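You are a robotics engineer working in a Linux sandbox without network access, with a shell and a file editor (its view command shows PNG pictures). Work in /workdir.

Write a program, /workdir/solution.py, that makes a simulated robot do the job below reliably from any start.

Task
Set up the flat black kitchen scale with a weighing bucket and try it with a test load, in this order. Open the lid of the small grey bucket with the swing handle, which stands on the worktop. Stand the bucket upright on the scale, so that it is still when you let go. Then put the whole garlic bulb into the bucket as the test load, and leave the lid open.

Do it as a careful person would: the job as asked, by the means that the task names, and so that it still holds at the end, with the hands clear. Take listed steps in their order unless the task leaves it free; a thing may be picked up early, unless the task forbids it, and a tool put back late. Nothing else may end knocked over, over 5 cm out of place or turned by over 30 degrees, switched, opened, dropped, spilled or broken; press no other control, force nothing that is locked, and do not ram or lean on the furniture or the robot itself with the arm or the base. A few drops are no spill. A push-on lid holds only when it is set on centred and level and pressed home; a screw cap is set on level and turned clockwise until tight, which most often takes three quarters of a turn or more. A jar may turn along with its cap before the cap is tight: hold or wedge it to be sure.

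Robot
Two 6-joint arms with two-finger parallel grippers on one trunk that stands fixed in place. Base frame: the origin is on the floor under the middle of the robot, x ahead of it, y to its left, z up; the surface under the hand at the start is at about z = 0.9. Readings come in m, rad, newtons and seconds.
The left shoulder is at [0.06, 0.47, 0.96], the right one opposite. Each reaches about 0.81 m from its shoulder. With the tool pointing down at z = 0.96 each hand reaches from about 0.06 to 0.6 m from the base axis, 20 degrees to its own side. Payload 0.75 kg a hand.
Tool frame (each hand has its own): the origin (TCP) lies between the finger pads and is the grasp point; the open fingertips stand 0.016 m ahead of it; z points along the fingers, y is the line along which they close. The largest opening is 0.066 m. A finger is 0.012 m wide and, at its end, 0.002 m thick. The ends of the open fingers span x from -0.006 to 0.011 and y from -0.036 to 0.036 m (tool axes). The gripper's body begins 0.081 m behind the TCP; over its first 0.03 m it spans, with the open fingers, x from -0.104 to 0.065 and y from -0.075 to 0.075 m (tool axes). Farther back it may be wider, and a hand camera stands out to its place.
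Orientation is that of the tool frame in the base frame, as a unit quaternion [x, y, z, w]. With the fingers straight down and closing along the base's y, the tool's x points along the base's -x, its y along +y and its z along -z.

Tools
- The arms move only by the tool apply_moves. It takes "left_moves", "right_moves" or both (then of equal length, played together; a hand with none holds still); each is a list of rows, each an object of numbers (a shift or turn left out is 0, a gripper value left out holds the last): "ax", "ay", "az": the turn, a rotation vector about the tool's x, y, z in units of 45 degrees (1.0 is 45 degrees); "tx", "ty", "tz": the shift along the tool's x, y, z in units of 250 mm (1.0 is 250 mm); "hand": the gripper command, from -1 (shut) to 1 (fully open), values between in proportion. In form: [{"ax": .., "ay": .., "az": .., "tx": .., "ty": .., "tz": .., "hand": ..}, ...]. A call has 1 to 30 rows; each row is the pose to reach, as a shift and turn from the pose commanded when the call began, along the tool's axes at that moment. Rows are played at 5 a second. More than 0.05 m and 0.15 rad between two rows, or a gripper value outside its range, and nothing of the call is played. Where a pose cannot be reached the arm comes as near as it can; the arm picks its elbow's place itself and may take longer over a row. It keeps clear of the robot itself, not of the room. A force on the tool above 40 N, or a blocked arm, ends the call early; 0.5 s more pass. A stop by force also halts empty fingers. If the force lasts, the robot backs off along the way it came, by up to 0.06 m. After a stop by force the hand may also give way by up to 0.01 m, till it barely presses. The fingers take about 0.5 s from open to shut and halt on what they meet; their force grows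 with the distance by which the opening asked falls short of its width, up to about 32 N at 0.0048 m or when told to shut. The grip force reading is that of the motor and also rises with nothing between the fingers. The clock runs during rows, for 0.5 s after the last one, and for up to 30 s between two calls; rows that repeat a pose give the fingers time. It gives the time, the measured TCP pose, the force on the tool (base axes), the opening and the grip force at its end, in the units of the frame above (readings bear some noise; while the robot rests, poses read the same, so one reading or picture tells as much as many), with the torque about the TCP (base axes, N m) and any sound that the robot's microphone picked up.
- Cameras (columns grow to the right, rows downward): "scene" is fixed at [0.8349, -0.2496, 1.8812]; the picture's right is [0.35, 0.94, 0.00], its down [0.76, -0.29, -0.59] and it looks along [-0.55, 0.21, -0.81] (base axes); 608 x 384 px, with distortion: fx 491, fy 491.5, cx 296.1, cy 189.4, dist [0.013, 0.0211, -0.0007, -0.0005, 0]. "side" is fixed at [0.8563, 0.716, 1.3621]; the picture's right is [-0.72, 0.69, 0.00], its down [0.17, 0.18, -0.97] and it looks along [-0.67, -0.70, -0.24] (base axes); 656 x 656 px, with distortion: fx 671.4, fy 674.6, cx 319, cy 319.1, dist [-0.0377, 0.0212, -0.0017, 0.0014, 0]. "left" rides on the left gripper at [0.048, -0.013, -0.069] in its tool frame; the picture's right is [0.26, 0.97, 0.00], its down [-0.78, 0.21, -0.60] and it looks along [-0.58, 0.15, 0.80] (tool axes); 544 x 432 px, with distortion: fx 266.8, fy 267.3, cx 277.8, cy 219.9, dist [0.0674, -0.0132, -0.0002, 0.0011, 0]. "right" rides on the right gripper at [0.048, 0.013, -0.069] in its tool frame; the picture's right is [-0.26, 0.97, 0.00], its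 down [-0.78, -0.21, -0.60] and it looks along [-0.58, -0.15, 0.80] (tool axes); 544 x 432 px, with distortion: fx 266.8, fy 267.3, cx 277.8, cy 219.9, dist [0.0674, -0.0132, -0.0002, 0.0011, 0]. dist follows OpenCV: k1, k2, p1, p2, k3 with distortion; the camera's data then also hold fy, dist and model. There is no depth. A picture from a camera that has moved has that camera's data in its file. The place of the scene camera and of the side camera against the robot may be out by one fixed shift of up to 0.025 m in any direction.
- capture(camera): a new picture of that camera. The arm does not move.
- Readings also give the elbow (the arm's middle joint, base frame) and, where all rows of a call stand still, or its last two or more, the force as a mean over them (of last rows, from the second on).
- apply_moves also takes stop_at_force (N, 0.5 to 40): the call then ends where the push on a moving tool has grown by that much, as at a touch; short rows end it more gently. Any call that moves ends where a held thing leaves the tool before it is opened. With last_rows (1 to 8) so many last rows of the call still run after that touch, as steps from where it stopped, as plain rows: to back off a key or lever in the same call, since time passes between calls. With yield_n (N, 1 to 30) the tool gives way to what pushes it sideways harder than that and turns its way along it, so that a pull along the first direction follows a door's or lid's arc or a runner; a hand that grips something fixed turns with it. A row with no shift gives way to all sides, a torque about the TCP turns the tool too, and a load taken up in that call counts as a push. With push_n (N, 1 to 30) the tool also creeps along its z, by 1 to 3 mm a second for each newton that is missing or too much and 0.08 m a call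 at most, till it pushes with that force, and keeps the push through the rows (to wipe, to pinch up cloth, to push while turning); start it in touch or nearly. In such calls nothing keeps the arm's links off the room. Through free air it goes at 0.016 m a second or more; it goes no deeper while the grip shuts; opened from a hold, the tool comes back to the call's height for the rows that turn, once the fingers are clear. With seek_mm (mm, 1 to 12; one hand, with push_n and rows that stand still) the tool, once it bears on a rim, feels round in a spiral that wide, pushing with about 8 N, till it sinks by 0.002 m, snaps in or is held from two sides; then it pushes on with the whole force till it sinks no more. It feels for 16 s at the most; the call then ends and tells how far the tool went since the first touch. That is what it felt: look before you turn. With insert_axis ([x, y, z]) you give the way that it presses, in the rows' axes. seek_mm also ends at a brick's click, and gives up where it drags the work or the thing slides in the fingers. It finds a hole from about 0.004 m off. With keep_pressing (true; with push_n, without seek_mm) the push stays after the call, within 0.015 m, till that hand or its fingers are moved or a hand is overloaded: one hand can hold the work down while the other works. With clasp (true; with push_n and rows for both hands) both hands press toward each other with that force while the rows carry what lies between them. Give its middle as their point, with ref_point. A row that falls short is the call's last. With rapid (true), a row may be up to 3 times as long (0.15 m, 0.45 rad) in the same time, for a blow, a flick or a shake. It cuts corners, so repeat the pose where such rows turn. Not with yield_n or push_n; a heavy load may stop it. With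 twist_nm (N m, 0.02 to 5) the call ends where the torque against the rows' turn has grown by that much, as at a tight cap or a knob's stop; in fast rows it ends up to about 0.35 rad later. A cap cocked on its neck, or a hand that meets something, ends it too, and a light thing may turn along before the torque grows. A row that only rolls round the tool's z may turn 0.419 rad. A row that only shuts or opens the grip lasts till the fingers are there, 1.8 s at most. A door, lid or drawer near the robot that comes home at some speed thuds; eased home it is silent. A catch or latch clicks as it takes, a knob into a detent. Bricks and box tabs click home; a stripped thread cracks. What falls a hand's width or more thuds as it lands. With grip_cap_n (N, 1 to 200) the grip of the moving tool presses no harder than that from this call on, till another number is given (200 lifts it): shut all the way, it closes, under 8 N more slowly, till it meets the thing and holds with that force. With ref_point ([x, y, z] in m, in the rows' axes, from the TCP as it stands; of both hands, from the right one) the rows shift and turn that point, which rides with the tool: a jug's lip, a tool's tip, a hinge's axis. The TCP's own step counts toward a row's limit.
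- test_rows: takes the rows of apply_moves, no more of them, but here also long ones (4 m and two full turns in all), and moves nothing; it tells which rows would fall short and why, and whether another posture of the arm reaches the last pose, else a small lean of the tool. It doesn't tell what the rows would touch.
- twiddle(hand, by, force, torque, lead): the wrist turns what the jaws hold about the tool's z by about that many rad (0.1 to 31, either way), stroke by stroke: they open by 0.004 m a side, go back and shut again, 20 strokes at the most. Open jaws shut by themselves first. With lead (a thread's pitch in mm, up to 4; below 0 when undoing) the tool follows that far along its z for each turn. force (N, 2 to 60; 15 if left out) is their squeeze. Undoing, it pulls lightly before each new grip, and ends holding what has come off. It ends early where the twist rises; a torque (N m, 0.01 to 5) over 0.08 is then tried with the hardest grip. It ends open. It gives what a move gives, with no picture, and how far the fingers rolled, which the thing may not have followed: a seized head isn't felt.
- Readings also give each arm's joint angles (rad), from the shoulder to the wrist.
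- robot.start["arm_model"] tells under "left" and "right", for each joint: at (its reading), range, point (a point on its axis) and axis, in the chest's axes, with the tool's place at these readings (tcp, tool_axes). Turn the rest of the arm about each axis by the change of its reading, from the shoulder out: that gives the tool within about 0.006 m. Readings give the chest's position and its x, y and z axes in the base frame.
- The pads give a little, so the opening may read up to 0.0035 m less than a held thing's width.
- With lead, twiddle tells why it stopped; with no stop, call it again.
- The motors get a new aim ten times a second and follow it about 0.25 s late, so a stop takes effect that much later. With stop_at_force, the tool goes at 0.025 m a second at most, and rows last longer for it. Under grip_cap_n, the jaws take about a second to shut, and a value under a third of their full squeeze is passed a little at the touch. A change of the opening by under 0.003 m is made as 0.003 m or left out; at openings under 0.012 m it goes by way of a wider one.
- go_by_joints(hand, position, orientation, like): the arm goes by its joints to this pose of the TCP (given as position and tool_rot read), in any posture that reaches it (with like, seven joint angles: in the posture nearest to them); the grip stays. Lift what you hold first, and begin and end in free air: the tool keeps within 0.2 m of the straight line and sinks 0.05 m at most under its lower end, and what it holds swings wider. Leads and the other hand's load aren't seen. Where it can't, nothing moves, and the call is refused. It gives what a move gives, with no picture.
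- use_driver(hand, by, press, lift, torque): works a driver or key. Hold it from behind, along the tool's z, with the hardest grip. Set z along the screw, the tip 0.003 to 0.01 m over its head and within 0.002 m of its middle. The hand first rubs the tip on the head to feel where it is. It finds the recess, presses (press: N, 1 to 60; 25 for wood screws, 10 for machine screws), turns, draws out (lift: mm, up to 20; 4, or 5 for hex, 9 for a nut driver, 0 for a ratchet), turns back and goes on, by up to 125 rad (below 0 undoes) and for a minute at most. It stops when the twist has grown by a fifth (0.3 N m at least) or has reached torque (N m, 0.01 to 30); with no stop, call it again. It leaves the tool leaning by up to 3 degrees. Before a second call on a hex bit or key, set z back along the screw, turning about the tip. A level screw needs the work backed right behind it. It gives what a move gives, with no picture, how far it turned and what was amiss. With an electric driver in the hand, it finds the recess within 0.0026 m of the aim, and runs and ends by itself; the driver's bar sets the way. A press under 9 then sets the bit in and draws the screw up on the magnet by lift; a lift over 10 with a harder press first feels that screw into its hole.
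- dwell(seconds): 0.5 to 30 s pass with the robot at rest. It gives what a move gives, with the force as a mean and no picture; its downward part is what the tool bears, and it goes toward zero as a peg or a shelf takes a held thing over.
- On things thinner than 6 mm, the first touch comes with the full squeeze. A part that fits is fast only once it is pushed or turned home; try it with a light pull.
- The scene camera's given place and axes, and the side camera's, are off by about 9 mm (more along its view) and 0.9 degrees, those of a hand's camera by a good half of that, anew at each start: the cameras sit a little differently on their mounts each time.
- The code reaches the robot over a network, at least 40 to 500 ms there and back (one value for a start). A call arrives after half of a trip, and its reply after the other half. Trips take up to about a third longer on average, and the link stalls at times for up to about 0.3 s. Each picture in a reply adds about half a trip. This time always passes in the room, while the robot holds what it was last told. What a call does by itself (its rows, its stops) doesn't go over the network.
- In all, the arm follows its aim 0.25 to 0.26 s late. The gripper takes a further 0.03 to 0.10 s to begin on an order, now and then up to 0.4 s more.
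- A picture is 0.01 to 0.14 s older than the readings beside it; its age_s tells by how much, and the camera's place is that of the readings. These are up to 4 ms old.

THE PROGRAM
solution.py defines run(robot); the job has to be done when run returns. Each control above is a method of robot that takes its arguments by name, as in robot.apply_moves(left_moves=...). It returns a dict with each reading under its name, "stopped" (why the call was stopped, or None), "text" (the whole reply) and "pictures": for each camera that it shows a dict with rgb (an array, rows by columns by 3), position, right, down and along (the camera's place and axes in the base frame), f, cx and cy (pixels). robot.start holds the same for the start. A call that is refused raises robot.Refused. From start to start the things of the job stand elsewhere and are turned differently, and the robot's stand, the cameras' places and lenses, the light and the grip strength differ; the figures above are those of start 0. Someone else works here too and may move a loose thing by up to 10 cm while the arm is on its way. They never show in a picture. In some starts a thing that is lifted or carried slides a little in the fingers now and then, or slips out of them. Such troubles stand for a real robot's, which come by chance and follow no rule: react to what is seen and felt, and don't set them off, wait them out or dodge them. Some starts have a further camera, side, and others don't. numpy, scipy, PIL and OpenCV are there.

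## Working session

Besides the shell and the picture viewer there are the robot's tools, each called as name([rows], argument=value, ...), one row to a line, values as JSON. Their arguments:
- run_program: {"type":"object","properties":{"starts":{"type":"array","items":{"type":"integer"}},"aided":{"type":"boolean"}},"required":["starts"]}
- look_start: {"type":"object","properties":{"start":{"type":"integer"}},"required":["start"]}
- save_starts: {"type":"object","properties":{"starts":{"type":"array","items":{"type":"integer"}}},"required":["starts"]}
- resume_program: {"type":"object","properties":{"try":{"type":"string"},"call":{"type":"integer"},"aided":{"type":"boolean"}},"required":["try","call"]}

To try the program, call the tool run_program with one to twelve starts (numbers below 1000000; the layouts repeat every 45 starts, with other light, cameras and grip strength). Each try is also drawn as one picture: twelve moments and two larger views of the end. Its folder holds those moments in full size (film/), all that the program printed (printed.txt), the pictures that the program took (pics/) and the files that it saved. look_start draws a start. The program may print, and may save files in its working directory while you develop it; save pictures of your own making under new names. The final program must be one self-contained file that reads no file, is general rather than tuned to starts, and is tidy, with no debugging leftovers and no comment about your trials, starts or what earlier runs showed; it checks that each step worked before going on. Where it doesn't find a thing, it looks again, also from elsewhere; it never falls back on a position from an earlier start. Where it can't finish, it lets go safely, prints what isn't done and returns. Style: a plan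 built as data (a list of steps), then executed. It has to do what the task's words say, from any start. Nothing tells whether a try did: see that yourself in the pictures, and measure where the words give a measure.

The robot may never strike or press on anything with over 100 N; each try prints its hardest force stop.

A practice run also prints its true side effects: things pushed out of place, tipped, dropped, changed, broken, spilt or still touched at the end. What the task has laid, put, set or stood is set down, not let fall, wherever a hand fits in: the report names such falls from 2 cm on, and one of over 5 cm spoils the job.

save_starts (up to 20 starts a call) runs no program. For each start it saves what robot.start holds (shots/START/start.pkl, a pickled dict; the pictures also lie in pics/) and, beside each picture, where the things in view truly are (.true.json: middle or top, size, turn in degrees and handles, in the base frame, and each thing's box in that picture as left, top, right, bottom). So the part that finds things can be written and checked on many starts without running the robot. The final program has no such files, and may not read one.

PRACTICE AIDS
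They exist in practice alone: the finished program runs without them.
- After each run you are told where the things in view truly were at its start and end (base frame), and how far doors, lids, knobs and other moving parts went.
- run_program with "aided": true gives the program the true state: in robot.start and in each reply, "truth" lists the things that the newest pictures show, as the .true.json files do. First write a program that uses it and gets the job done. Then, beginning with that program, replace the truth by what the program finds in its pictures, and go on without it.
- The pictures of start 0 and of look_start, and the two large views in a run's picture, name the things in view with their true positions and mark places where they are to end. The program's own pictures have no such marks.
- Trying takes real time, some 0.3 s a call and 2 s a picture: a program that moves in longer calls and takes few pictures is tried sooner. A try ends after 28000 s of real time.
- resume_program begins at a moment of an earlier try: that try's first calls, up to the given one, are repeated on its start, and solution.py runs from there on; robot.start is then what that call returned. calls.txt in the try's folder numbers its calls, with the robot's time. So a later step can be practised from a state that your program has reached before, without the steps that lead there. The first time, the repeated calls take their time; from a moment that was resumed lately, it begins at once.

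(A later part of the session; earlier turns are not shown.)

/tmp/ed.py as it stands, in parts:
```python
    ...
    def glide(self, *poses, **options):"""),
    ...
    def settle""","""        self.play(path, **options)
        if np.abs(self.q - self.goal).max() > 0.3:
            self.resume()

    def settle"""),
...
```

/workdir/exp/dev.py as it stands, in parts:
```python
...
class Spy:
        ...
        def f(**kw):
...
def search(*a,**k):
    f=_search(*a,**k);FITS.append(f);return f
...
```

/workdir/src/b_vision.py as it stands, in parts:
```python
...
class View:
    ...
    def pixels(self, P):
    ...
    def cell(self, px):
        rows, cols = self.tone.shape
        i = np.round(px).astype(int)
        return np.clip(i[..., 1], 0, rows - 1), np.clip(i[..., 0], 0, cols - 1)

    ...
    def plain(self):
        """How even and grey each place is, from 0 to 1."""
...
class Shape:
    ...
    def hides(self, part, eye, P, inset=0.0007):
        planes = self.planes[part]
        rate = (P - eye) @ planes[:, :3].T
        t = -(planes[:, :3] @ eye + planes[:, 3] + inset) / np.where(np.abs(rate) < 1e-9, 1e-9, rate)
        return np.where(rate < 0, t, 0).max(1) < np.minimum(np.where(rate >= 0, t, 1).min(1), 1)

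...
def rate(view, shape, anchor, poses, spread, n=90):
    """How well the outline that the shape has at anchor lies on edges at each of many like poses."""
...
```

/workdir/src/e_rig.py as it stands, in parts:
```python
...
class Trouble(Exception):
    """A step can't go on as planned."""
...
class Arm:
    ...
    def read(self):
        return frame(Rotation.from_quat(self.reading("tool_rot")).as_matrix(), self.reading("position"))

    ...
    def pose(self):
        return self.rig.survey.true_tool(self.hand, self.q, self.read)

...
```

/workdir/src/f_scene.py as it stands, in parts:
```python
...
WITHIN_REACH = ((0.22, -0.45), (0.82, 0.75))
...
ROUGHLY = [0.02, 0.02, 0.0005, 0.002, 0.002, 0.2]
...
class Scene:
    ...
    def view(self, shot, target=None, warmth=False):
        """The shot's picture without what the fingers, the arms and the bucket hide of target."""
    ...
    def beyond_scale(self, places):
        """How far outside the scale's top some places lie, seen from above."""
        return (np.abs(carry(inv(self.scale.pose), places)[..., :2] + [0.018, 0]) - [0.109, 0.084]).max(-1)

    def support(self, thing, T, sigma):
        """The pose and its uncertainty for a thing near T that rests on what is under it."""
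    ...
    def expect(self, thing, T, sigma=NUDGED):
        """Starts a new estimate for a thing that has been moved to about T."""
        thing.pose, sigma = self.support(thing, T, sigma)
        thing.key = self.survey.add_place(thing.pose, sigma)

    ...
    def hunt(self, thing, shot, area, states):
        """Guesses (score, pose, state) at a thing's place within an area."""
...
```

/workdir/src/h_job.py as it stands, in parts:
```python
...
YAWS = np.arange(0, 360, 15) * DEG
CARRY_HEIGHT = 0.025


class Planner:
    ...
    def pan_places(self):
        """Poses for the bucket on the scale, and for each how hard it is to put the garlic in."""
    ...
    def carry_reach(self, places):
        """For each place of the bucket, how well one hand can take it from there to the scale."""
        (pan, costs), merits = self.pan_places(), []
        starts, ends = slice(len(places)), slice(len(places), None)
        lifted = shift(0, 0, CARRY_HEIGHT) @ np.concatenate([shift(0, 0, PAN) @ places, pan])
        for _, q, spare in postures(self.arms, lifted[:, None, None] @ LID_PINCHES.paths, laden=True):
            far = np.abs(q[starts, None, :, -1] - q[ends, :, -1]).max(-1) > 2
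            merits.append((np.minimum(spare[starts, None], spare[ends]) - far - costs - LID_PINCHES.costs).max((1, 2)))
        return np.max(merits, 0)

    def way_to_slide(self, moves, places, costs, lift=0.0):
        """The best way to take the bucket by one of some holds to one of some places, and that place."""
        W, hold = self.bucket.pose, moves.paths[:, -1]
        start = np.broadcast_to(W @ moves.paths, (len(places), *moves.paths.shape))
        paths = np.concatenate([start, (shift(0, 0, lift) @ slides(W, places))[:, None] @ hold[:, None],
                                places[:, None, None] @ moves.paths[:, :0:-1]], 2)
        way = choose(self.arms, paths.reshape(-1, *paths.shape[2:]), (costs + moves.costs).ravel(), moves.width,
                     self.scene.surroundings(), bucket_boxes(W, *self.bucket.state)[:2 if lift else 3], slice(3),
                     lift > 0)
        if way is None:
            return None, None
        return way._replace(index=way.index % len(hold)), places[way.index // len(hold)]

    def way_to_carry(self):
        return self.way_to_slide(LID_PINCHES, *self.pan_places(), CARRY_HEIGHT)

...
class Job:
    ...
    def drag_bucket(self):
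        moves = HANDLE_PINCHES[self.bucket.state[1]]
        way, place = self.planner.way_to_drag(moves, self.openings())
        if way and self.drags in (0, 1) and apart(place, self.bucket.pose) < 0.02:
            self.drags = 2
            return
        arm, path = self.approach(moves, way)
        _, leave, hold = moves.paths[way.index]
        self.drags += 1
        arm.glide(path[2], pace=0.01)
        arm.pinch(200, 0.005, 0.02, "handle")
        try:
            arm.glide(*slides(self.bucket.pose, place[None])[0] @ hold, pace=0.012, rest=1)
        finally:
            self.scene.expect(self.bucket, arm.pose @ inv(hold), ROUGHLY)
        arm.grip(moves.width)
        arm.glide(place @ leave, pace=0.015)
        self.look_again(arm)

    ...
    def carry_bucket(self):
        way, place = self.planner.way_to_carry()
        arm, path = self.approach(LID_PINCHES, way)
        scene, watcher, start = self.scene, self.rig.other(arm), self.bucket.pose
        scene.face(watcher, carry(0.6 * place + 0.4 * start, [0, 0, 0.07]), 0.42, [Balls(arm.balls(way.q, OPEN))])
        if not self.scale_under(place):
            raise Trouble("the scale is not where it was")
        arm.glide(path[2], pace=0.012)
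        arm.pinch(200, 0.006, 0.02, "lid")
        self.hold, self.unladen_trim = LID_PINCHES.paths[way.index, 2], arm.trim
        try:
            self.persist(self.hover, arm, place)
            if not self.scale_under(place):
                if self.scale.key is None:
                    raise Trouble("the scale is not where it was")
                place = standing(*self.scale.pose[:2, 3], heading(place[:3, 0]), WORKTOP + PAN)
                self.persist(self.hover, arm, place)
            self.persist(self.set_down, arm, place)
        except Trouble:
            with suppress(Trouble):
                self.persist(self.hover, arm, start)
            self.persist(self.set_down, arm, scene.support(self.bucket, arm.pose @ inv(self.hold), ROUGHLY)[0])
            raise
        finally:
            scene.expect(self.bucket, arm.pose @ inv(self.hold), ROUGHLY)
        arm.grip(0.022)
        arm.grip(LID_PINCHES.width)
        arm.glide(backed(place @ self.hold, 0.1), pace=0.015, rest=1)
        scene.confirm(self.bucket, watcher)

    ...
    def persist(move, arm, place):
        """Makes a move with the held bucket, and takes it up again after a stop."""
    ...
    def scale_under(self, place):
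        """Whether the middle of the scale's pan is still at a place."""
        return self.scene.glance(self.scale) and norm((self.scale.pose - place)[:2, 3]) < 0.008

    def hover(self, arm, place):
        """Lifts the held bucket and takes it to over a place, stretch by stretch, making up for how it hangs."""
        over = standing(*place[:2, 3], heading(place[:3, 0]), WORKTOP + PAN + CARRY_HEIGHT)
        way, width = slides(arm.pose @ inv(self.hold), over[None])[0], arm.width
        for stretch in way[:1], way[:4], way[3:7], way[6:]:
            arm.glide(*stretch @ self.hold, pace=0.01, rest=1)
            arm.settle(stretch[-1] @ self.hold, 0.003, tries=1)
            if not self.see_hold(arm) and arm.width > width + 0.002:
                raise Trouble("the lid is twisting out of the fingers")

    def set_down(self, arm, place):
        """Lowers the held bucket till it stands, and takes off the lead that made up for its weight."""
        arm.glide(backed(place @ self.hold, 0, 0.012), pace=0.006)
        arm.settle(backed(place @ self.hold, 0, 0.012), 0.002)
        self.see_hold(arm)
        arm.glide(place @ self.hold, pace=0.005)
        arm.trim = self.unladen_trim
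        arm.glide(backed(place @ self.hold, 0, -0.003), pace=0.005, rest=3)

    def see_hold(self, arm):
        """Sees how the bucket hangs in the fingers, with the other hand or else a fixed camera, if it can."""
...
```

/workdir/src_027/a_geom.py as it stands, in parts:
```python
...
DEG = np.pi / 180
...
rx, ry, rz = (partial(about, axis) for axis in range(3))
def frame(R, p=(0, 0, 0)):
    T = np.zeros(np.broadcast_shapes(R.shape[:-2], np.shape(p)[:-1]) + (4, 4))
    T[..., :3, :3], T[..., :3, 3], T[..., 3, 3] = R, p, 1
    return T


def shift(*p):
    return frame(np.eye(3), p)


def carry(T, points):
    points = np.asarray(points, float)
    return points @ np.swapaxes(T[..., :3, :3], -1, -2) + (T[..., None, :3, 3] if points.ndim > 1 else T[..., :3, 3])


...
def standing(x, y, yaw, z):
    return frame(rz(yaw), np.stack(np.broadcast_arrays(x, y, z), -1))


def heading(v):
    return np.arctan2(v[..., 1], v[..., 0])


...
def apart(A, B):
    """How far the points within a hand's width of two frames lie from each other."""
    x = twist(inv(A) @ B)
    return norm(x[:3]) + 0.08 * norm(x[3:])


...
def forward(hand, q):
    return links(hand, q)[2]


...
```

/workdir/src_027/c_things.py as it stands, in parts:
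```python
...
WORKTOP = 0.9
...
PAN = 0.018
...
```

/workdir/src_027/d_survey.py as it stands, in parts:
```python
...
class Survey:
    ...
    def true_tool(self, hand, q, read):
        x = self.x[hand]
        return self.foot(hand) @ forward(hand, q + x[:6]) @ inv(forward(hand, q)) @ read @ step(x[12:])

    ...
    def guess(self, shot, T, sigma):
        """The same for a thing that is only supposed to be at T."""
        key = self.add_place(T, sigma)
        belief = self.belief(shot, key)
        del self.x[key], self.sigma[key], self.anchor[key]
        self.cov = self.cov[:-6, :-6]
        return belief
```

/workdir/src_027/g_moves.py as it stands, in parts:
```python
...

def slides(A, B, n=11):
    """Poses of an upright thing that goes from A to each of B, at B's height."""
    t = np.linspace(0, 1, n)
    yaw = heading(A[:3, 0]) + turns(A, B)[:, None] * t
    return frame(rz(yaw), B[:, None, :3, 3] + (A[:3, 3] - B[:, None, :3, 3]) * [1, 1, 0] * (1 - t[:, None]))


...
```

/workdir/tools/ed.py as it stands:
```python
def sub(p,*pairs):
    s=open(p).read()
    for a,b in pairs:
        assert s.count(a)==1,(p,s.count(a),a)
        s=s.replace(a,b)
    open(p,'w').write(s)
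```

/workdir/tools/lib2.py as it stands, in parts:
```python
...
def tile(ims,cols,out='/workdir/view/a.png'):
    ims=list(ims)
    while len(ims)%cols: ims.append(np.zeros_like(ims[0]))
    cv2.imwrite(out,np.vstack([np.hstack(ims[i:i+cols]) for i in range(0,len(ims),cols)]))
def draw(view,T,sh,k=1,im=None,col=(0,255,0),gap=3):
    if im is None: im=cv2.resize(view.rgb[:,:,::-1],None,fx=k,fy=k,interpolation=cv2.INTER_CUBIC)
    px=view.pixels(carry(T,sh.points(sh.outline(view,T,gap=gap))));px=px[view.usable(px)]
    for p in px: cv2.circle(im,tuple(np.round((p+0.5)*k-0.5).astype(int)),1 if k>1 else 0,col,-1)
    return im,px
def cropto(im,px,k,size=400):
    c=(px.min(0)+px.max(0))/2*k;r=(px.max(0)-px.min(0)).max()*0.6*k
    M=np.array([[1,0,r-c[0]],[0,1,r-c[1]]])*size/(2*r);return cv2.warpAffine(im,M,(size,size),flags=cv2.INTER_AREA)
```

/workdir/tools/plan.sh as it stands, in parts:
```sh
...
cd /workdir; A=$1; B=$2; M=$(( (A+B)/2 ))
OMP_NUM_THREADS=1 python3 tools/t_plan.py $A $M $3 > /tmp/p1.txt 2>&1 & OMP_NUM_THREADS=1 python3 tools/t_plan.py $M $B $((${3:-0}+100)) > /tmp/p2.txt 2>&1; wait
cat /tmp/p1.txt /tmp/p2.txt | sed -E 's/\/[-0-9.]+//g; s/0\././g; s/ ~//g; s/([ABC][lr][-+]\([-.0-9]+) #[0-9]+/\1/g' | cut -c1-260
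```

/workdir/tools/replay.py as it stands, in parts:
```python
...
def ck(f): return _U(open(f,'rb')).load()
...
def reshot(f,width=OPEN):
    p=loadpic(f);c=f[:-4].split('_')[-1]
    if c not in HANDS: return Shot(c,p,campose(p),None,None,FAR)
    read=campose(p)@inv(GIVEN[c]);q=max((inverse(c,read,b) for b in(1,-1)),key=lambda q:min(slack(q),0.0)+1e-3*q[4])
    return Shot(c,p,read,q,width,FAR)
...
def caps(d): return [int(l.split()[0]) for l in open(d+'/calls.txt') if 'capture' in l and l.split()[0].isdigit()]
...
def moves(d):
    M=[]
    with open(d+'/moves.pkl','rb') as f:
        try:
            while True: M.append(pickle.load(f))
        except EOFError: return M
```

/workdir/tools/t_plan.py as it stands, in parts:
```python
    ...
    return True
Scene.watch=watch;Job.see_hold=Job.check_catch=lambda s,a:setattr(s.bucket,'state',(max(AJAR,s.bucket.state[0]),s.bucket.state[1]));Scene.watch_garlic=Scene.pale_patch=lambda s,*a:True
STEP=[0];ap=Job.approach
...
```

```bash
cd /workdir && cat > /tmp/a.py <<'EOF'
exec(open('/workdir/tools/replay.py').read())
for d,a,b in(('/workdir/runs/027_start50',115,121),('/workdir/runs/029_start50',115,136)):
  job=ck('/workdir/runs/027_start50/ck107.pkl')[2]
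  for m in moves(d):
    if a<m[0]<b:
        T=job.rig.survey.true_tool(m[1],m[2],forward(m[1],m[2]))
        print(m[0],m[1][0],m[2].round(2),(T[:3,3]*1000).round(0),'F',m[3][:3].round(0),'%.4f %.1f'%(m[4],m[5]))
d='/workdir/runs/029_start50'
fs=sorted(glob.glob(d+'/pics/*_left.png'));print([f[-12:] for f in fs])
tile([cv2.resize(cv2.imread(f),(480,381)) for f in fs[-11:-5]],3)
EOF
python3 /tmp/a.py
```

```text
116 r [ 0.45 -0.01  1.85 -1.96  0.62 -0.78] [ 568. -325. 1173.] F [-13.  -4.  -2.] 0.0440 0.0
117 r [ 0.45 -0.    1.85 -1.97  0.61 -0.78] [ 570. -325. 1173.] F [-11.  -3.   0.] 0.0115 33.0
118 r [ 0.45 -0.02  1.74 -1.75  0.56 -1.03] [ 573. -323. 1205.] F [  2.   3. -11.] 0.0115 33.5
119 r [ 0.45 -0.02  1.74 -1.72  0.57 -1.07] [ 572. -325. 1211.] F [  3.   0. -10.] 0.0115 33.0
120 r [ 0.74  0.32  1.21 -1.49  0.55 -1.38] [ 583. -113. 1240.] F [-12. -12.   1.] 0.0145 32.7
116 r [ 0.45 -0.    1.86 -1.98  0.62 -0.76] [ 569. -325. 1172.] F [-12.  -3.  -3.] 0.0440 0.2
117 r [ 0.45 -0.    1.85 -1.97  0.61 -0.78] [ 570. -324. 1173.] F [-11.  -4.  -0.] 0.0115 33.3
118 r [ 0.45 -0.02  1.74 -1.73  0.57 -1.05] [ 573. -323. 1209.] F [  0.   1. -11.] 0.0075 33.2
119 r [ 0.45 -0.02  1.73 -1.75  0.58 -1.05] [ 573. -324. 1212.] F [ 9.  4. -4.] 0.0075 32.8
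121 r [ 0.48  0.02  1.61 -1.67  0.4  -1.09] [ 578. -269. 1237.] F [-13.  -8. -10.] 0.0083 33.6
123 r [ 0.56  0.11  1.5  -1.7   0.33 -0.91] [ 582. -203. 1239.] F [-14.  -9.  -6.] 0.0088 32.8
125 r [ 0.69  0.31  1.26 -1.75  0.42 -0.6 ] [ 592. -118. 1242.] F [-15. -12.  -8.] 0.0095 33.2
128 r [ 0.67  0.31  1.33 -2.08  0.4  -0.12] [ 591. -114. 1226.] F [17. 15. -1.] 0.0097 33.3
129 r [ 0.66  0.3   1.34 -2.09  0.39 -0.12] [ 592. -120. 1229.] F [18. 15. -3.] 0.0097 33.0
130 r [ 0.67  0.3   1.34 -2.08  0.4  -0.11] [ 591. -119. 1230.] F [18. 12. -1.] 0.0100 32.9
132 r [ 0.66  0.3   1.38 -2.29  0.41  0.17] [ 589. -118. 1224.] F [13. 10.  1.] 0.0100 32.6
133 r [ 0.65  0.3   1.4  -2.33  0.42  0.19] [ 590. -120. 1221.] F [3. 2. 4.] 0.0092 33.1
134 r [ 0.65  0.3   1.4  -2.31  0.43  0.19] [ 591. -122. 1220.] F [1. 0. 3.] 0.0222 0.1
135 r [ 0.65  0.3   1.4  -2.3   0.43  0.18] [ 591. -122. 1220.] F [1. 1. 0.] 0.0442 0.1
['141_left.png', '142_left.png', '147_left.png', '149_left.png', '152_left.png', '154_left.png', '155_left.png', '159_left.png', '166_left.png', '170_left.png', '173_left.png', '188_left.png', '190_left.png', '191_left.png', '192_left.png']
```

View /workdir/view/a.png

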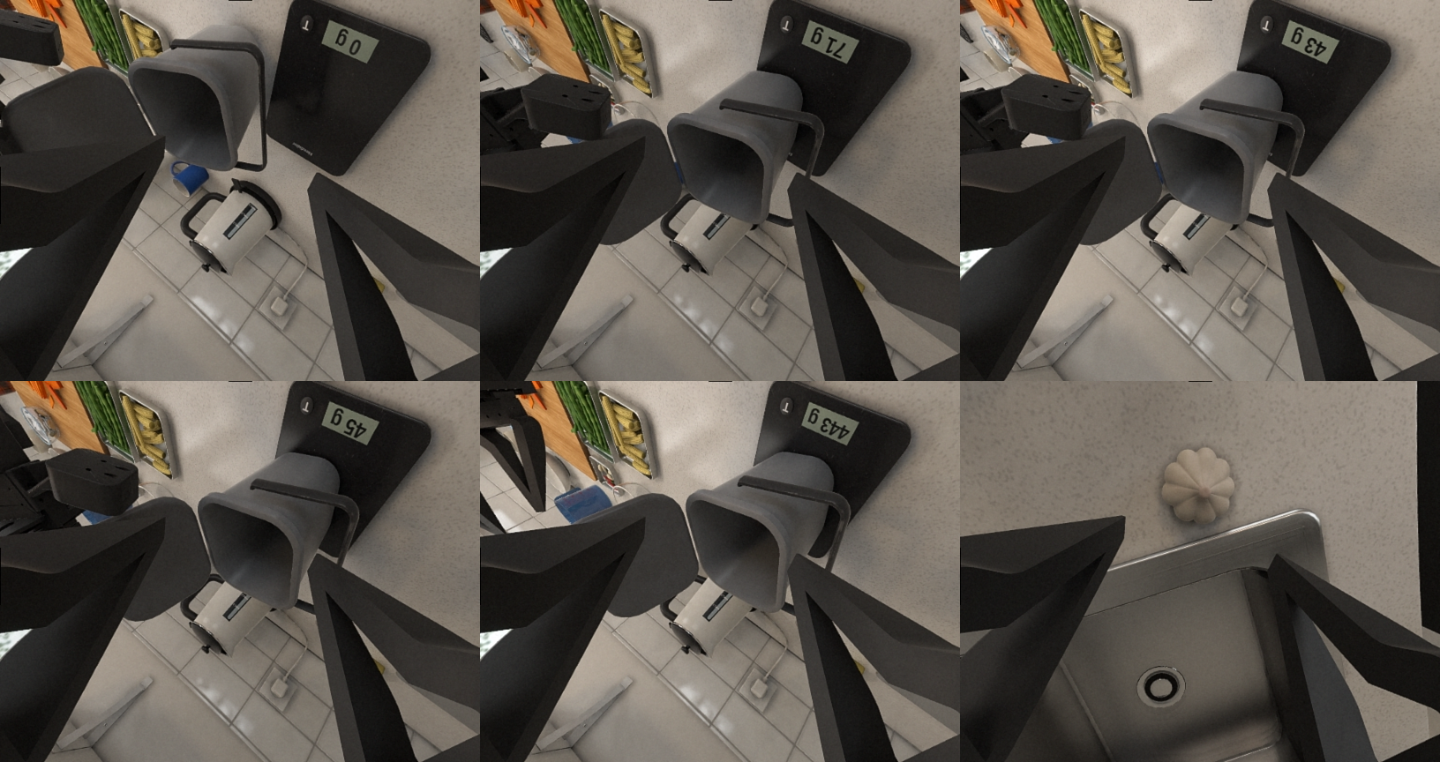

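```bash
cd /workdir && python3 - <<'EOF'
exec(open('tools/ed.py').read())
s=open('src/h_job.py').read()
a=s.index('        try:\n            self.persist(self.hover, arm, place)'); b=s.index('        finally:\n            scene.expect(self.bucket, arm.pose @ inv(self.hold), ROUGHLY)')
s=s[:a]+'''        try:
            self.persist(self.hover, arm, LIFT @ place)
            if not self.scale_under(place):
                if self.scale.key is None:
                    raise Trouble("the scale is not where it was")
                place = standing(*self.scale.pose[:2, 3], heading(place[:3, 0]), WORKTOP + PAN)
                self.persist(self.hover, arm, LIFT @ place)
            self.persist(self.set_down, arm, place)
        except Trouble:
            with suppress(Trouble):
                self.persist(self.hover, arm, shift(0, 0, (arm.pose @ inv(self.hold) - start)[2, 3]) @ start)
            self.persist(self.set_down, arm, scene.support(self.bucket, arm.pose @ inv(self.hold), ROUGHLY)[0])
            raise
'''+s[b:]
a=s.index('    def hover('); b=s.index('    def set_down(')
s=s[:a]+'''    def hover(self, arm, place):
        """Takes the held bucket to a pose in short stretches, making up for how it hangs. Where the lid
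        has slid far in the fingers, it goes on only if the bucket is over the scale already."""
        hold, width, start = self.hold, arm.width, arm.pose @ inv(self.hold)
        way = slides(start, place[None], int(apart(start, place) / 0.05) + 2, curved=True)[0]
        for k in range(len(way)):
            arm.glide(*way[max(k - 1, 0):k + 1] @ self.hold, pace=0.012 if k else 0.008, rest=1)
            arm.settle(way[k] @ self.hold, 0.006, tries=1)
            over = self.see_hold(arm) and self.scene.beyond_scale(self.bucket.pose[:3, 3]) < 0.01
            if not over and (norm((self.hold - hold)[:3, 3]) > 0.018 or abs(arm.width - width) > 0.002):
                raise Trouble("the lid has slid in the fingers")

'''+s[b:]
open('src/h_job.py','w').write(s)
sub('src/h_job.py',
('CARRY_HEIGHT = 0.025\n','LIFT = shift(0, 0, 0.025)\n'),
('lifted = shift(0, 0, CARRY_HEIGHT) @ np','lifted = LIFT @ np'),
('def way_to_slide(self, moves, places, costs, lift=0.0):','def way_to_slide(self, moves, places, costs, lifted=False):'),
('''        paths = np.concatenate([start, (shift(0, 0, lift) @ slides(W, places))[:, None] @ hold[:, None],
                                places[:, None, None] @ moves.paths[:, :0:-1]], 2)
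''','''        moved = LIFT @ slides(W, places, curved=True) if lifted else slides(W, places)
        paths = np.concatenate([start, moved[:, None] @ hold[:, None], places[:, None, None] @ moves.paths[:, :0:-1]], 2)
'''),
('''[:2 if lift else 3], slice(3),
                     lift > 0)''','''[:2 if lifted else 3], slice(3),
                     lifted)'''),
('*self.pan_places(), CARRY_HEIGHT)','*self.pan_places(), lifted=True)'))
sub('src/g_moves.py',
('''def slides(A, B, n=11):
    """Poses of an upright thing that goes from A to each of B, at B's height."""
''','''def slides(A, B, n=11, curved=False):
    """Poses of an upright thing that goes from A to each of B, at B's height. curved: the way along x
    is mostly made first, which keeps it off the scale's button."""
'''),
('''    return frame(rz(yaw), B[:, None, :3, 3] + (A[:3, 3] - B[:, None, :3, 3]) * [1, 1, 0] * (1 - t[:, None]))
''','''    left = np.c_[(1 - t) ** (1 + curved), 1 - t, 0 * t]
    return frame(rz(yaw), B[:, None, :3, 3] + (A[:3, 3] - B[:, None, :3, 3]) * left)
'''))
sub('tools/t_plan.py',("Job.see_hold=Job.check_catch=lambda","Job.see_hold=lambda s,a:True;Job.check_catch=lambda"))
EOF
grep -n CARRY_HEIGHT src/*.py; ./tools/plan.sh 0 35 > /tmp/new.txt; grep -cE " OK" /tmp/new.txt; grep -E "FAIL|!|Error" /tmp/new.txt; grep -oE "^[0-9]+|D[lr][-+]\([^)]*\)" /tmp/new.txt | tr '\n' ' '; ./mk.sh "RESUME='/workdir/runs/027_start50/ck107.pkl'"
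```

```text
35
0 Dr+(.26 e1.26) 1 Dl+(.22 e1.17) 2 Dl+(.23 e1.13) 3 Dl+(.07 e.95) 4 Dr+(.26 e1.26) 5 Dr+(.09 e.97) 6 Dl+(.27 e1.14) 7 Dl+(.28 e1.18) 8 Dl+(.23 e1.20) 9 Dl+(.27 e1.21) 10 Dl-(.25 e1.58) 11 Dl-(.27 e1.24) 12 Dl+(.25 e1.19) 13 Dl+(.19 e1.18) 14 Dl-(.25 e1.19) 15 Dl-(.23 e1.12) 16 Dl+(.21 e1.09) 17 Dl+(.27 e1.13) 18 Dl-(.07 e.94) 19 Dl+(.26 e1.16) 20 Dl+(.24 e1.23) 21 Dr+(-.03 e.90) 22 Dl+(.23 e1.13) 23 Dl+(.26 e1.22) 24 Dl-(.11 e1.03) 25 Dl+(.25 e1.22) 26 Dl+(-.05 e.93) 27 Dl-(.25 e1.58) 28 Dl-(.25 e1.20) 29 Dr-(.23 e1.11) 30 Dr+(.08 e.96) 31 Dl+(-.04 e.99) 32 Dl-(.25 e1.13) 33 Dl-(.16 e1.11) 34 Dr-(.23 e1.11) 
```

resume_program(try="027_start50", call=107, aided=true)

```text
start 50: the program ran to its end; ended at 857 s after 260 calls; force stops 0; side effects: none; picture: runs/030_start50/film.png
truly, at the start (base frame, m): food waste caddy lid middle [0.605, -0.186, 1.065], turned to -0.0 degrees (shut 0.0, open 108.0); food waste caddy middle [0.605, -0.187, 0.979], turned 166.0 degrees; kitchen scale pan top [0.562, 0.005, 0.918], turned -90.0 degrees; garlic bulb middle [0.492, 0.289, 0.926], turned -119.0 degrees; dish brush middle [0.428, -0.65, 0.92], turned -90.0 degrees; food waste caddy handle middle [0.586, -0.259, 1.025], turned to -94.0 degrees (shut -94.0, open 94.0); green bean middle [0.606, -0.532, 0.929], turned 22.0 degrees; baby corn middle [0.591, -0.411, 0.911], turned -85.0 degrees; green bean middle [0.586, -0.557, 0.908], turned 88.0 degrees; baby corn middle [0.62, -0.428, 0.925], turned 19.0 degrees; baby corn middle [0.604, -0.408, 0.917], turned -84.0 degrees; green bean middle [0.597, -0.563, 0.908], turned -92.0 degrees; baby corn middle [0.628, -0.444, 0.922], turned 12.0 degrees; green bean middle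 [0.611, -0.573, 0.924], turned -152.0 degrees; green bean middle [0.629, -0.549, 0.933], turned 24.0 degrees; baby corn middle [0.617, -0.394, 0.91], turned -62.0 degrees
truly, at the end (base frame, m): food waste caddy lid middle [0.586, -0.087, 1.144], turned to 108.0 degrees (shut 0.0, open 108.0); food waste caddy middle [0.56, 0.008, 0.997], turned -165.0 degrees; kitchen scale pan top [0.562, 0.005, 0.918], turned -90.0 degrees; garlic bulb middle [0.547, 0.029, 0.938], turned -61.0 degrees; dish brush middle [0.428, -0.65, 0.92], turned -90.0 degrees; green bean middle [0.606, -0.532, 0.929], turned 22.0 degrees; baby corn middle [0.591, -0.411, 0.911], turned -85.0 degrees; green bean middle [0.586, -0.557, 0.908], turned 88.0 degrees; baby corn middle [0.62, -0.428, 0.925], turned 19.0 degrees; baby corn middle [0.604, -0.408, 0.917], turned -84.0 degrees; green bean middle [0.597, -0.563, 0.908], turned -92.0 degrees; baby corn middle [0.628, -0.444, 0.922], turned 12.0 degrees; green bean middle [0.611, -0.573, 0.924], turned -152.0 degrees; green bean middle [0.629, -0.549, 0.933], turned 24.0 degrees; baby corn middle [0.617, -0.394, 0.91], turned -62.0 degrees; green bean middle [0.61, -0.554, 0.908], turned 97.0 degrees
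truly, parts that move: food waste caddy lid turns from 0 (shut) to 108 (open) degrees: -0 at the start, -0 to 108 on the way, 108 at the end; food waste caddy handle turns from -94 (shut) to 94 (open) degrees: -94 at the start, -94 to 94 on the way, 94 at the end; kitchen scale tare button slides from 0 (shut) to 2 (open) mm: -0 at the start, -0 to -0 on the way, -0 at the end; top kitchen unit drawer slides from 0 (shut) to 643 (open) mm: 0 at the start, 0 to 0 on the way, 0 at the end; kettle switch turns from 0 (shut) to 14 (open) degrees: 0 at the start, 0 to 0 on the way, 0 at the end; kettle lid turns from 0 (shut) to 82 (open) degrees: -0 at the start, -0 to -0 on the way, -0 at the end; tap spout turns from 0 (shut) to 60 (open) degrees: 0 at the start, 0 to 0 on the way, 0 at the end
END calls 367 pics 67 clock 857 cpu 156
```

```bash
cd /workdir && d=$(ls -d runs/* | tail -1); echo $d; grep -v " watch .* OK" $d/log.txt | cut -c1-130
```

```text
runs/030_start50
stand the bucket on the scale
   #107 clock 261
   way right+ merit 0.27 spare 0.35 #13
   #120 hold 0.81/258 dz -1 rot 2 z 42 w 11.5 true 41 tilt 1
   #121 STOP row 6 (right hand): the held thing left the tool; the commanded pose is now the measured one
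   #121 est 0.585 -0.172 0.900 tab 89 lid 108 handle -94 | TRUE 0.577 -0.257 0.900 tab 75 tilt 0 lid 2.5 handle 94.0 cpu 3 pics 4
  the lid has slipped from the fingers
find the things
   #123 clock 291
   #129 est 0.586 -0.256 0.901 tab 76 lid 0 handle -94 | TRUE 0.577 -0.257 0.900 tab 75 tilt 0 lid 2.5 handle 94.0 cpu 28 pics 7
turn the lid's tab toward a hand
   #129 clock 322
   way right- merit 0.24 spare 0.35 #9
   #147 est 0.524 -0.240 0.901 tab 148 lid 0 handle -94 | TRUE 0.516 -0.241 0.900 tab 149 tilt 0 lid 2.5 handle 94.0 cpu 5 pics 10
spring the lid's catch
   #147 clock 369
   way right+ merit 0.33 spare 0.35 #8
   #165 est 0.527 -0.241 0.899 tab 149 lid 2 handle -94 | TRUE 0.519 -0.242 0.900 tab 149 tilt 0 lid 2.5 handle 94.0 cpu 3 pics 13
open the lid
   #165 clock 398
   way right+ merit 0.35 spare 0.35 #10
   #179 est 0.528 -0.241 0.900 tab 149 lid 108 handle -94 | TRUE 0.519 -0.242 0.900 tab 149 tilt 0 lid 108.0 handle 94.0 cpu 3 pic
turn the lid toward a hand that reaches the scale
   #179 clock 423
   way right- merit 0.03 spare 0.35 #8
   #198 est 0.527 -0.244 0.899 tab 90 lid 108 handle -94 | TRUE 0.518 -0.245 0.900 tab 90 tilt 0 lid 108.0 handle 94.0 cpu 5 pics 
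stand the bucket on the scale
   #198 clock 464
   way right+ merit 0.26 spare 0.35 #13
   #212 hold 0.75/165 dz -30 rot 6 z 8 w 11.0 true 5 tilt 6
   #214 hold 0.83/146 dz -4 rot 1 z 3 w 11.2 true 1 tilt 1
   #216 hold 0.76/161 dz -8 rot 3 z 3 w 11.5 true 2 tilt 2
   #219 hold 0.79/145 dz -8 rot 4 z 4 w 12.0 true 3 tilt 3
   #221 est 0.531 -0.266 0.900 tab 89 lid 108 handle -94 | TRUE 0.518 -0.264 0.900 tab 89 tilt 0 lid 108.0 handle 94.0 cpu 5 pics 
  the lid has slid in the fingers
find the things
   #223 clock 508
   #228 watch bucket left NO 0.39/146/3 0.33/283/3 0.42/156/2 0.29/312/3 0.42/156/2 moved 0.0
   #231 watch bucket right NO 0.40/271/0 0.41/163/1 0.37/260/0 0.38/160/7 0.40/271/0 moved 0.0
   #236 est 0.535 -0.245 0.902 tab 78 lid 0 handle -94 | TRUE 0.526 -0.245 0.900 tab 77 tilt 0 lid 2.5 handle 94.0 cpu 67 pics 34
turn the lid's tab toward a hand
   #236 clock 592
   way right- merit 0.22 spare 0.35 #2
   #254 est 0.491 -0.244 0.900 tab 147 lid 0 handle -94 | TRUE 0.482 -0.246 0.900 tab 147 tilt 0 lid 2.5 handle 94.0 cpu 5 pics 37
spring the lid's catch
   #254 clock 642
   way right+ merit 0.29 spare 0.35 #10
   #271 est 0.493 -0.246 0.900 tab 147 lid 2 handle -94 | TRUE 0.484 -0.247 0.900 tab 147 tilt 0 lid 2.5 handle 94.0 cpu 3 pics 40
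open the lid
   #271 clock 671
   way right+ merit 0.34 spare 0.34 #10
   #283 est 0.494 -0.246 0.900 tab 147 lid 108 handle -94 | TRUE 0.484 -0.246 0.900 tab 147 tilt 0 lid 108.0 handle 94.0 cpu 4 pic
turn the lid toward a hand that reaches the scale
   #283 clock 695
   way right- merit 0.06 spare 0.35 #8
   #302 est 0.491 -0.244 0.899 tab 88 lid 108 handle -94 | TRUE 0.481 -0.245 0.900 tab 89 tilt 0 lid 108.0 handle 94.0 cpu 6 pics 
stand the bucket on the scale
   #302 clock 737
   way right+ merit 0.27 spare 0.35 #13
   #315 hold 0.86/180 dz -8 rot 2 z 35 w 11.5 true 34 tilt 1
   #318 hold 0.89/197 dz -1 rot 0 z 45 w 11.5 true 44 tilt 1
   #320 hold 0.86/227 dz 0 rot 0 z 41 w 11.5 true 41 tilt 0
   #322 hold 0.86/261 dz 0 rot 0 z 42 w 11.5 true 42 tilt 0
   #324 hold 0.83/275 dz -0 rot 0 z 43 w 11.5 true 42 tilt 1
   #326 hold 0.79/265 dz 0 rot 0 z 43 w 11.5 true 42 tilt 1
   #328 hold 0.79/286 dz 0 rot 0 z 42 w 11.5 true 41 tilt 0
   #332 hold 0.78/312 dz -9 rot 1 z 20 w 11.8 true 19 tilt 1
   #338 est 0.568 0.010 0.919 tab 105 lid 108 handle -94 | TRUE 0.560 0.008 0.918 tab 104 tilt 0 lid 108.0 handle 94.0 cpu 11 pics
put the garlic into the bucket
   #338 clock 792
   #358 heard thud
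   #359 est 0.568 0.010 0.919 tab 105 lid 108 handle -94 | TRUE 0.560 0.008 0.918 tab 104 tilt 0 lid 108.0 handle 94.0 cpu 1 pics 
check the result and clear the hands
   #359 clock 837
   #362 peek 0.85
   #367 est 0.568 0.009 0.919 tab 105 lid 108 handle -94 | TRUE 0.560 0.008 0.918 tab 104 tilt 0 lid 108.0 handle 94.0 cpu 2 pics 
```

```bash
cd /workdir && cat > /tmp/a.py <<'EOF'
exec(open('/workdir/tools/replay.py').read())
d='/workdir/runs/030_start50'
print(open(d+'/calls.txt').read()[:120])
fs=[f for f in sorted(glob.glob(d+'/pics/*.png'))]
C=caps(d);print(len(fs),len(C),[n for n in C if 220<n<238])
k=len(fs)-len(C)
P=dict(zip(C[::-1],fs[::-1]))
tile([cv2.resize(cv2.imread(P[n]),(480,381)) for n in C if 222<n<237][:6],3)
print([(n,P[n][-13:]) for n in C if 222<n<237])
EOF
python3 /tmp/a.py
```

```text
1 0.1 s capture
2 0.4 s capture
3 0.8 s capture
4 1.0 s capture
5 13.1 s capture
6 13.4 s capture
7 23.8 s apply_moves
8
68 105 [224, 225, 228, 231, 233, 234, 236]
[(224, '262_scene.png'), (225, '/263_side.png'), (228, '/267_left.png'), (231, '270_right.png'), (233, '272_right.png'), (234, '273_scene.png'), (236, '275_right.png')]
```

View /workdir/view/a.png

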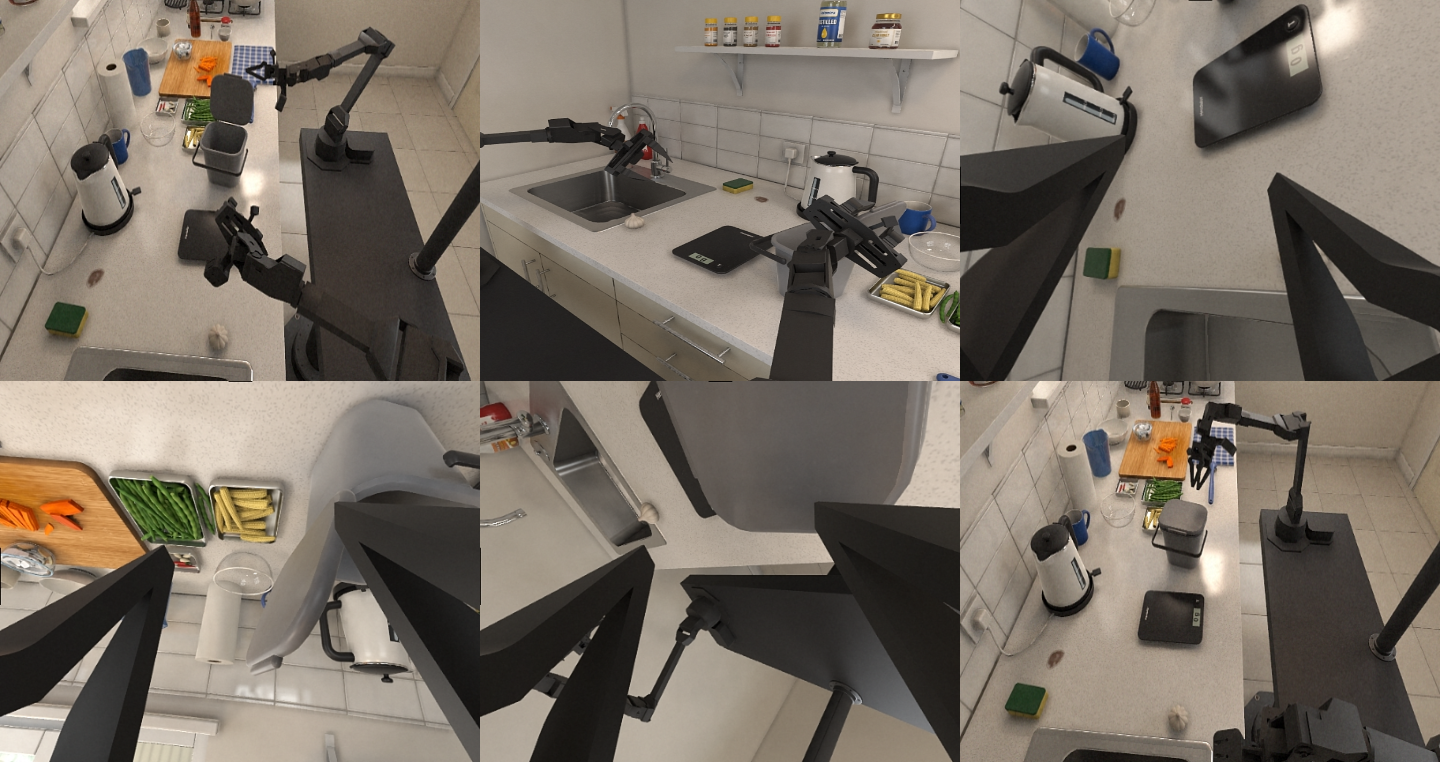

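```bash
cd /workdir && cat > /tmp/a.py <<'EOF'
exec(open('/workdir/tools/replay.py').read())
d='/workdir/runs/030_start50'
job=ck(d+'/ck223.pkl')[2];sc=job.scene;b=job.bucket
balls=np.vstack([a.balls() for a in job.arms]);ims=[]
print(b.pose[:3,3],heading(b.pose[:3,1])/DEG)
for f in('262_scene','263_side'):
    sh=reshot(d+'/pics/%s.png'%f)._replace(balls=balls)
    for st in job.states:
        t=time.time();G=sc.hunt(b,sh,WITHIN_REACH,[st])
        print(f,np.round(np.array(st)/DEG),' | '.join('%.2f %.2f %.2f %d'%(s,*T[:2,3],heading(T[:3,1])/DEG) for s,T,_ in G[:3]),'%.1fs'%(time.time()-t))
    v=sc.view(sh,b.centre);bel=sc.survey.guess(sh,*sc.support(b,b.pose,ROUGHLY));fit=search(v,b.shapes[b.state],bel)
    print('  near',fit.quality,fit.count,fit.score,'rate',rate(sc.view(sh),b.shapes[b.state],fit.T,fit.T[None],3))
    v=sc.view(sh);im,px=draw(v,fit.T,b.shapes[b.state],2);m=cv2.resize(v.free.astype(np.float32),None,fx=2,fy=2);im[m<.5,2]=160;ims.append(cropto(im,px,2,500))
tile(ims,2)
EOF
OMP_NUM_THREADS=1 python3 /tmp/a.py
```

```text
[ 0.5313 -0.2665  0.9   ] 89.60883397164463
262_scene [ 0. 94.] 0.39 0.52 -0.39 85 | 0.37 0.53 0.12 89 | 0.31 0.52 -0.41 151 2.8s
262_scene [  0. -94.] 0.34 0.54 0.13 -90 | 0.30 0.50 -0.40 -4 | 0.28 0.51 -0.40 175 2.8s
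262_scene [108.  94.] 0.39 0.55 0.12 0 | 0.36 0.56 -0.02 77 | 0.32 0.81 -0.39 78 3.0s
262_scene [108. -94.] 0.35 0.54 -0.26 -8 | 0.32 0.52 -0.41 -86 | 0.30 0.55 -0.02 78 2.9s
  near 0.7913450893362799 161 0.6626210516472261 rate [0.0898]
263_side [ 0. 94.] 0.23 0.51 0.56 -93 | 0.22 0.38 -0.12 179 | 0.22 0.37 -0.14 -86 4.4s
263_side [  0. -94.] 0.25 0.37 -0.12 -2 | 0.23 0.51 0.56 87 | 0.23 0.70 0.18 -1 4.4s
263_side [108.  94.] 0.36 0.72 0.04 175 | 0.31 0.46 -0.41 176 | 0.29 0.70 0.15 178 4.6s
263_side [108. -94.] 0.32 0.72 0.04 175 | 0.30 0.71 0.04 176 | 0.25 0.72 0.20 7 4.6s
  near 0.697620459087369 74 0.49181281673266314 rate [0.1598]
```

View /workdir/view/a.png

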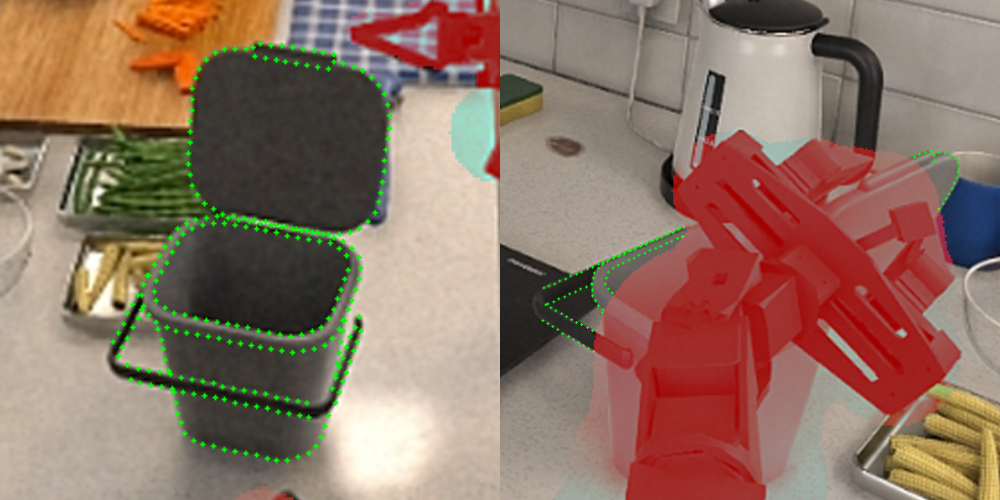

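```bash
cd /workdir && cat > /tmp/a.py <<'EOF'
exec(open('/workdir/tools/replay.py').read())
d='/workdir/runs/030_start50'
job=ck(d+'/ck223.pkl')[2];sc=job.scene;b=job.bucket
balls=np.vstack([a.balls() for a in job.arms])
sh=reshot(d+'/pics/262_scene.png')._replace(balls=balls);v=sc.view(sh);S=b.shapes[b.state]
fit=search(v,S,sc.survey.guess(sh,*sc.support(b,b.pose,ROUGHLY)))
F=S.faces;S.faces=None;print('edges',rate(v,S,fit.T,fit.T[None],3));S.faces=F
hid=np.any([S.hides(k,inv(fit.T)[:3,3],F,.002) for k in range(len(S.parts))],0);px=v.pixels(carry(fit.T,F[~hid]));print(v.plain()[v.cell(px)].round(2),F[~hid][:,2].round(3))
m=b.pose[:2,3]
for st in job.states:
    t=time.time();G=sc.hunt(b,sh,(m-.12,m+.12),[st])
    print(np.round(np.array(st)/DEG),' | '.join('%.2f %.2f %.2f %d'%(s,*T[:2,3],heading(T[:3,1])/DEG) for s,T,_ in G[:3]),'%.1fs'%(time.time()-t))
EOF
OMP_NUM_THREADS=1 python3 /tmp/a.py; ls runs/027_start48/film | tr '\n' ' '; python3 -c "
import cv2,glob;print(cv2.imread(sorted(glob.glob('/workdir/runs/027_start48/film/*.png'))[3]).shape)"
```

```text
edges [0.276]
[0.   0.48 0.75 0.02 0.   0.   0.   0.   0.   0.   0.02 0.  ] [0.035 0.035 0.035 0.035 0.035 0.035 0.08  0.08  0.08  0.08  0.08  0.08 ]
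[ 0. 94.] 0.39 0.52 -0.39 85 | 0.39 0.52 -0.39 84 | 0.35 0.53 -0.27 177 0.4s
[  0. -94.] 0.37 0.52 -0.26 -23 | 0.37 0.52 -0.39 -91 | 0.36 0.52 -0.39 -91 0.5s
[108.  94.] 0.57 0.53 -0.25 78 | 0.40 0.58 -0.26 81 | 0.38 0.54 -0.25 -10 0.5s
[108. -94.] 0.66 0.53 -0.25 78 | 0.46 0.54 -0.26 -88 | 0.40 0.58 -0.26 78 0.5s
00_0s.png 01_26s.png 02_43s.png 03_63s.png 04_90s.png 05_104s.png 06_142s.png 07_169s.png 08_209s.png 09_239s.png 10_288s.png 11_323s.png (400, 640, 3)
```

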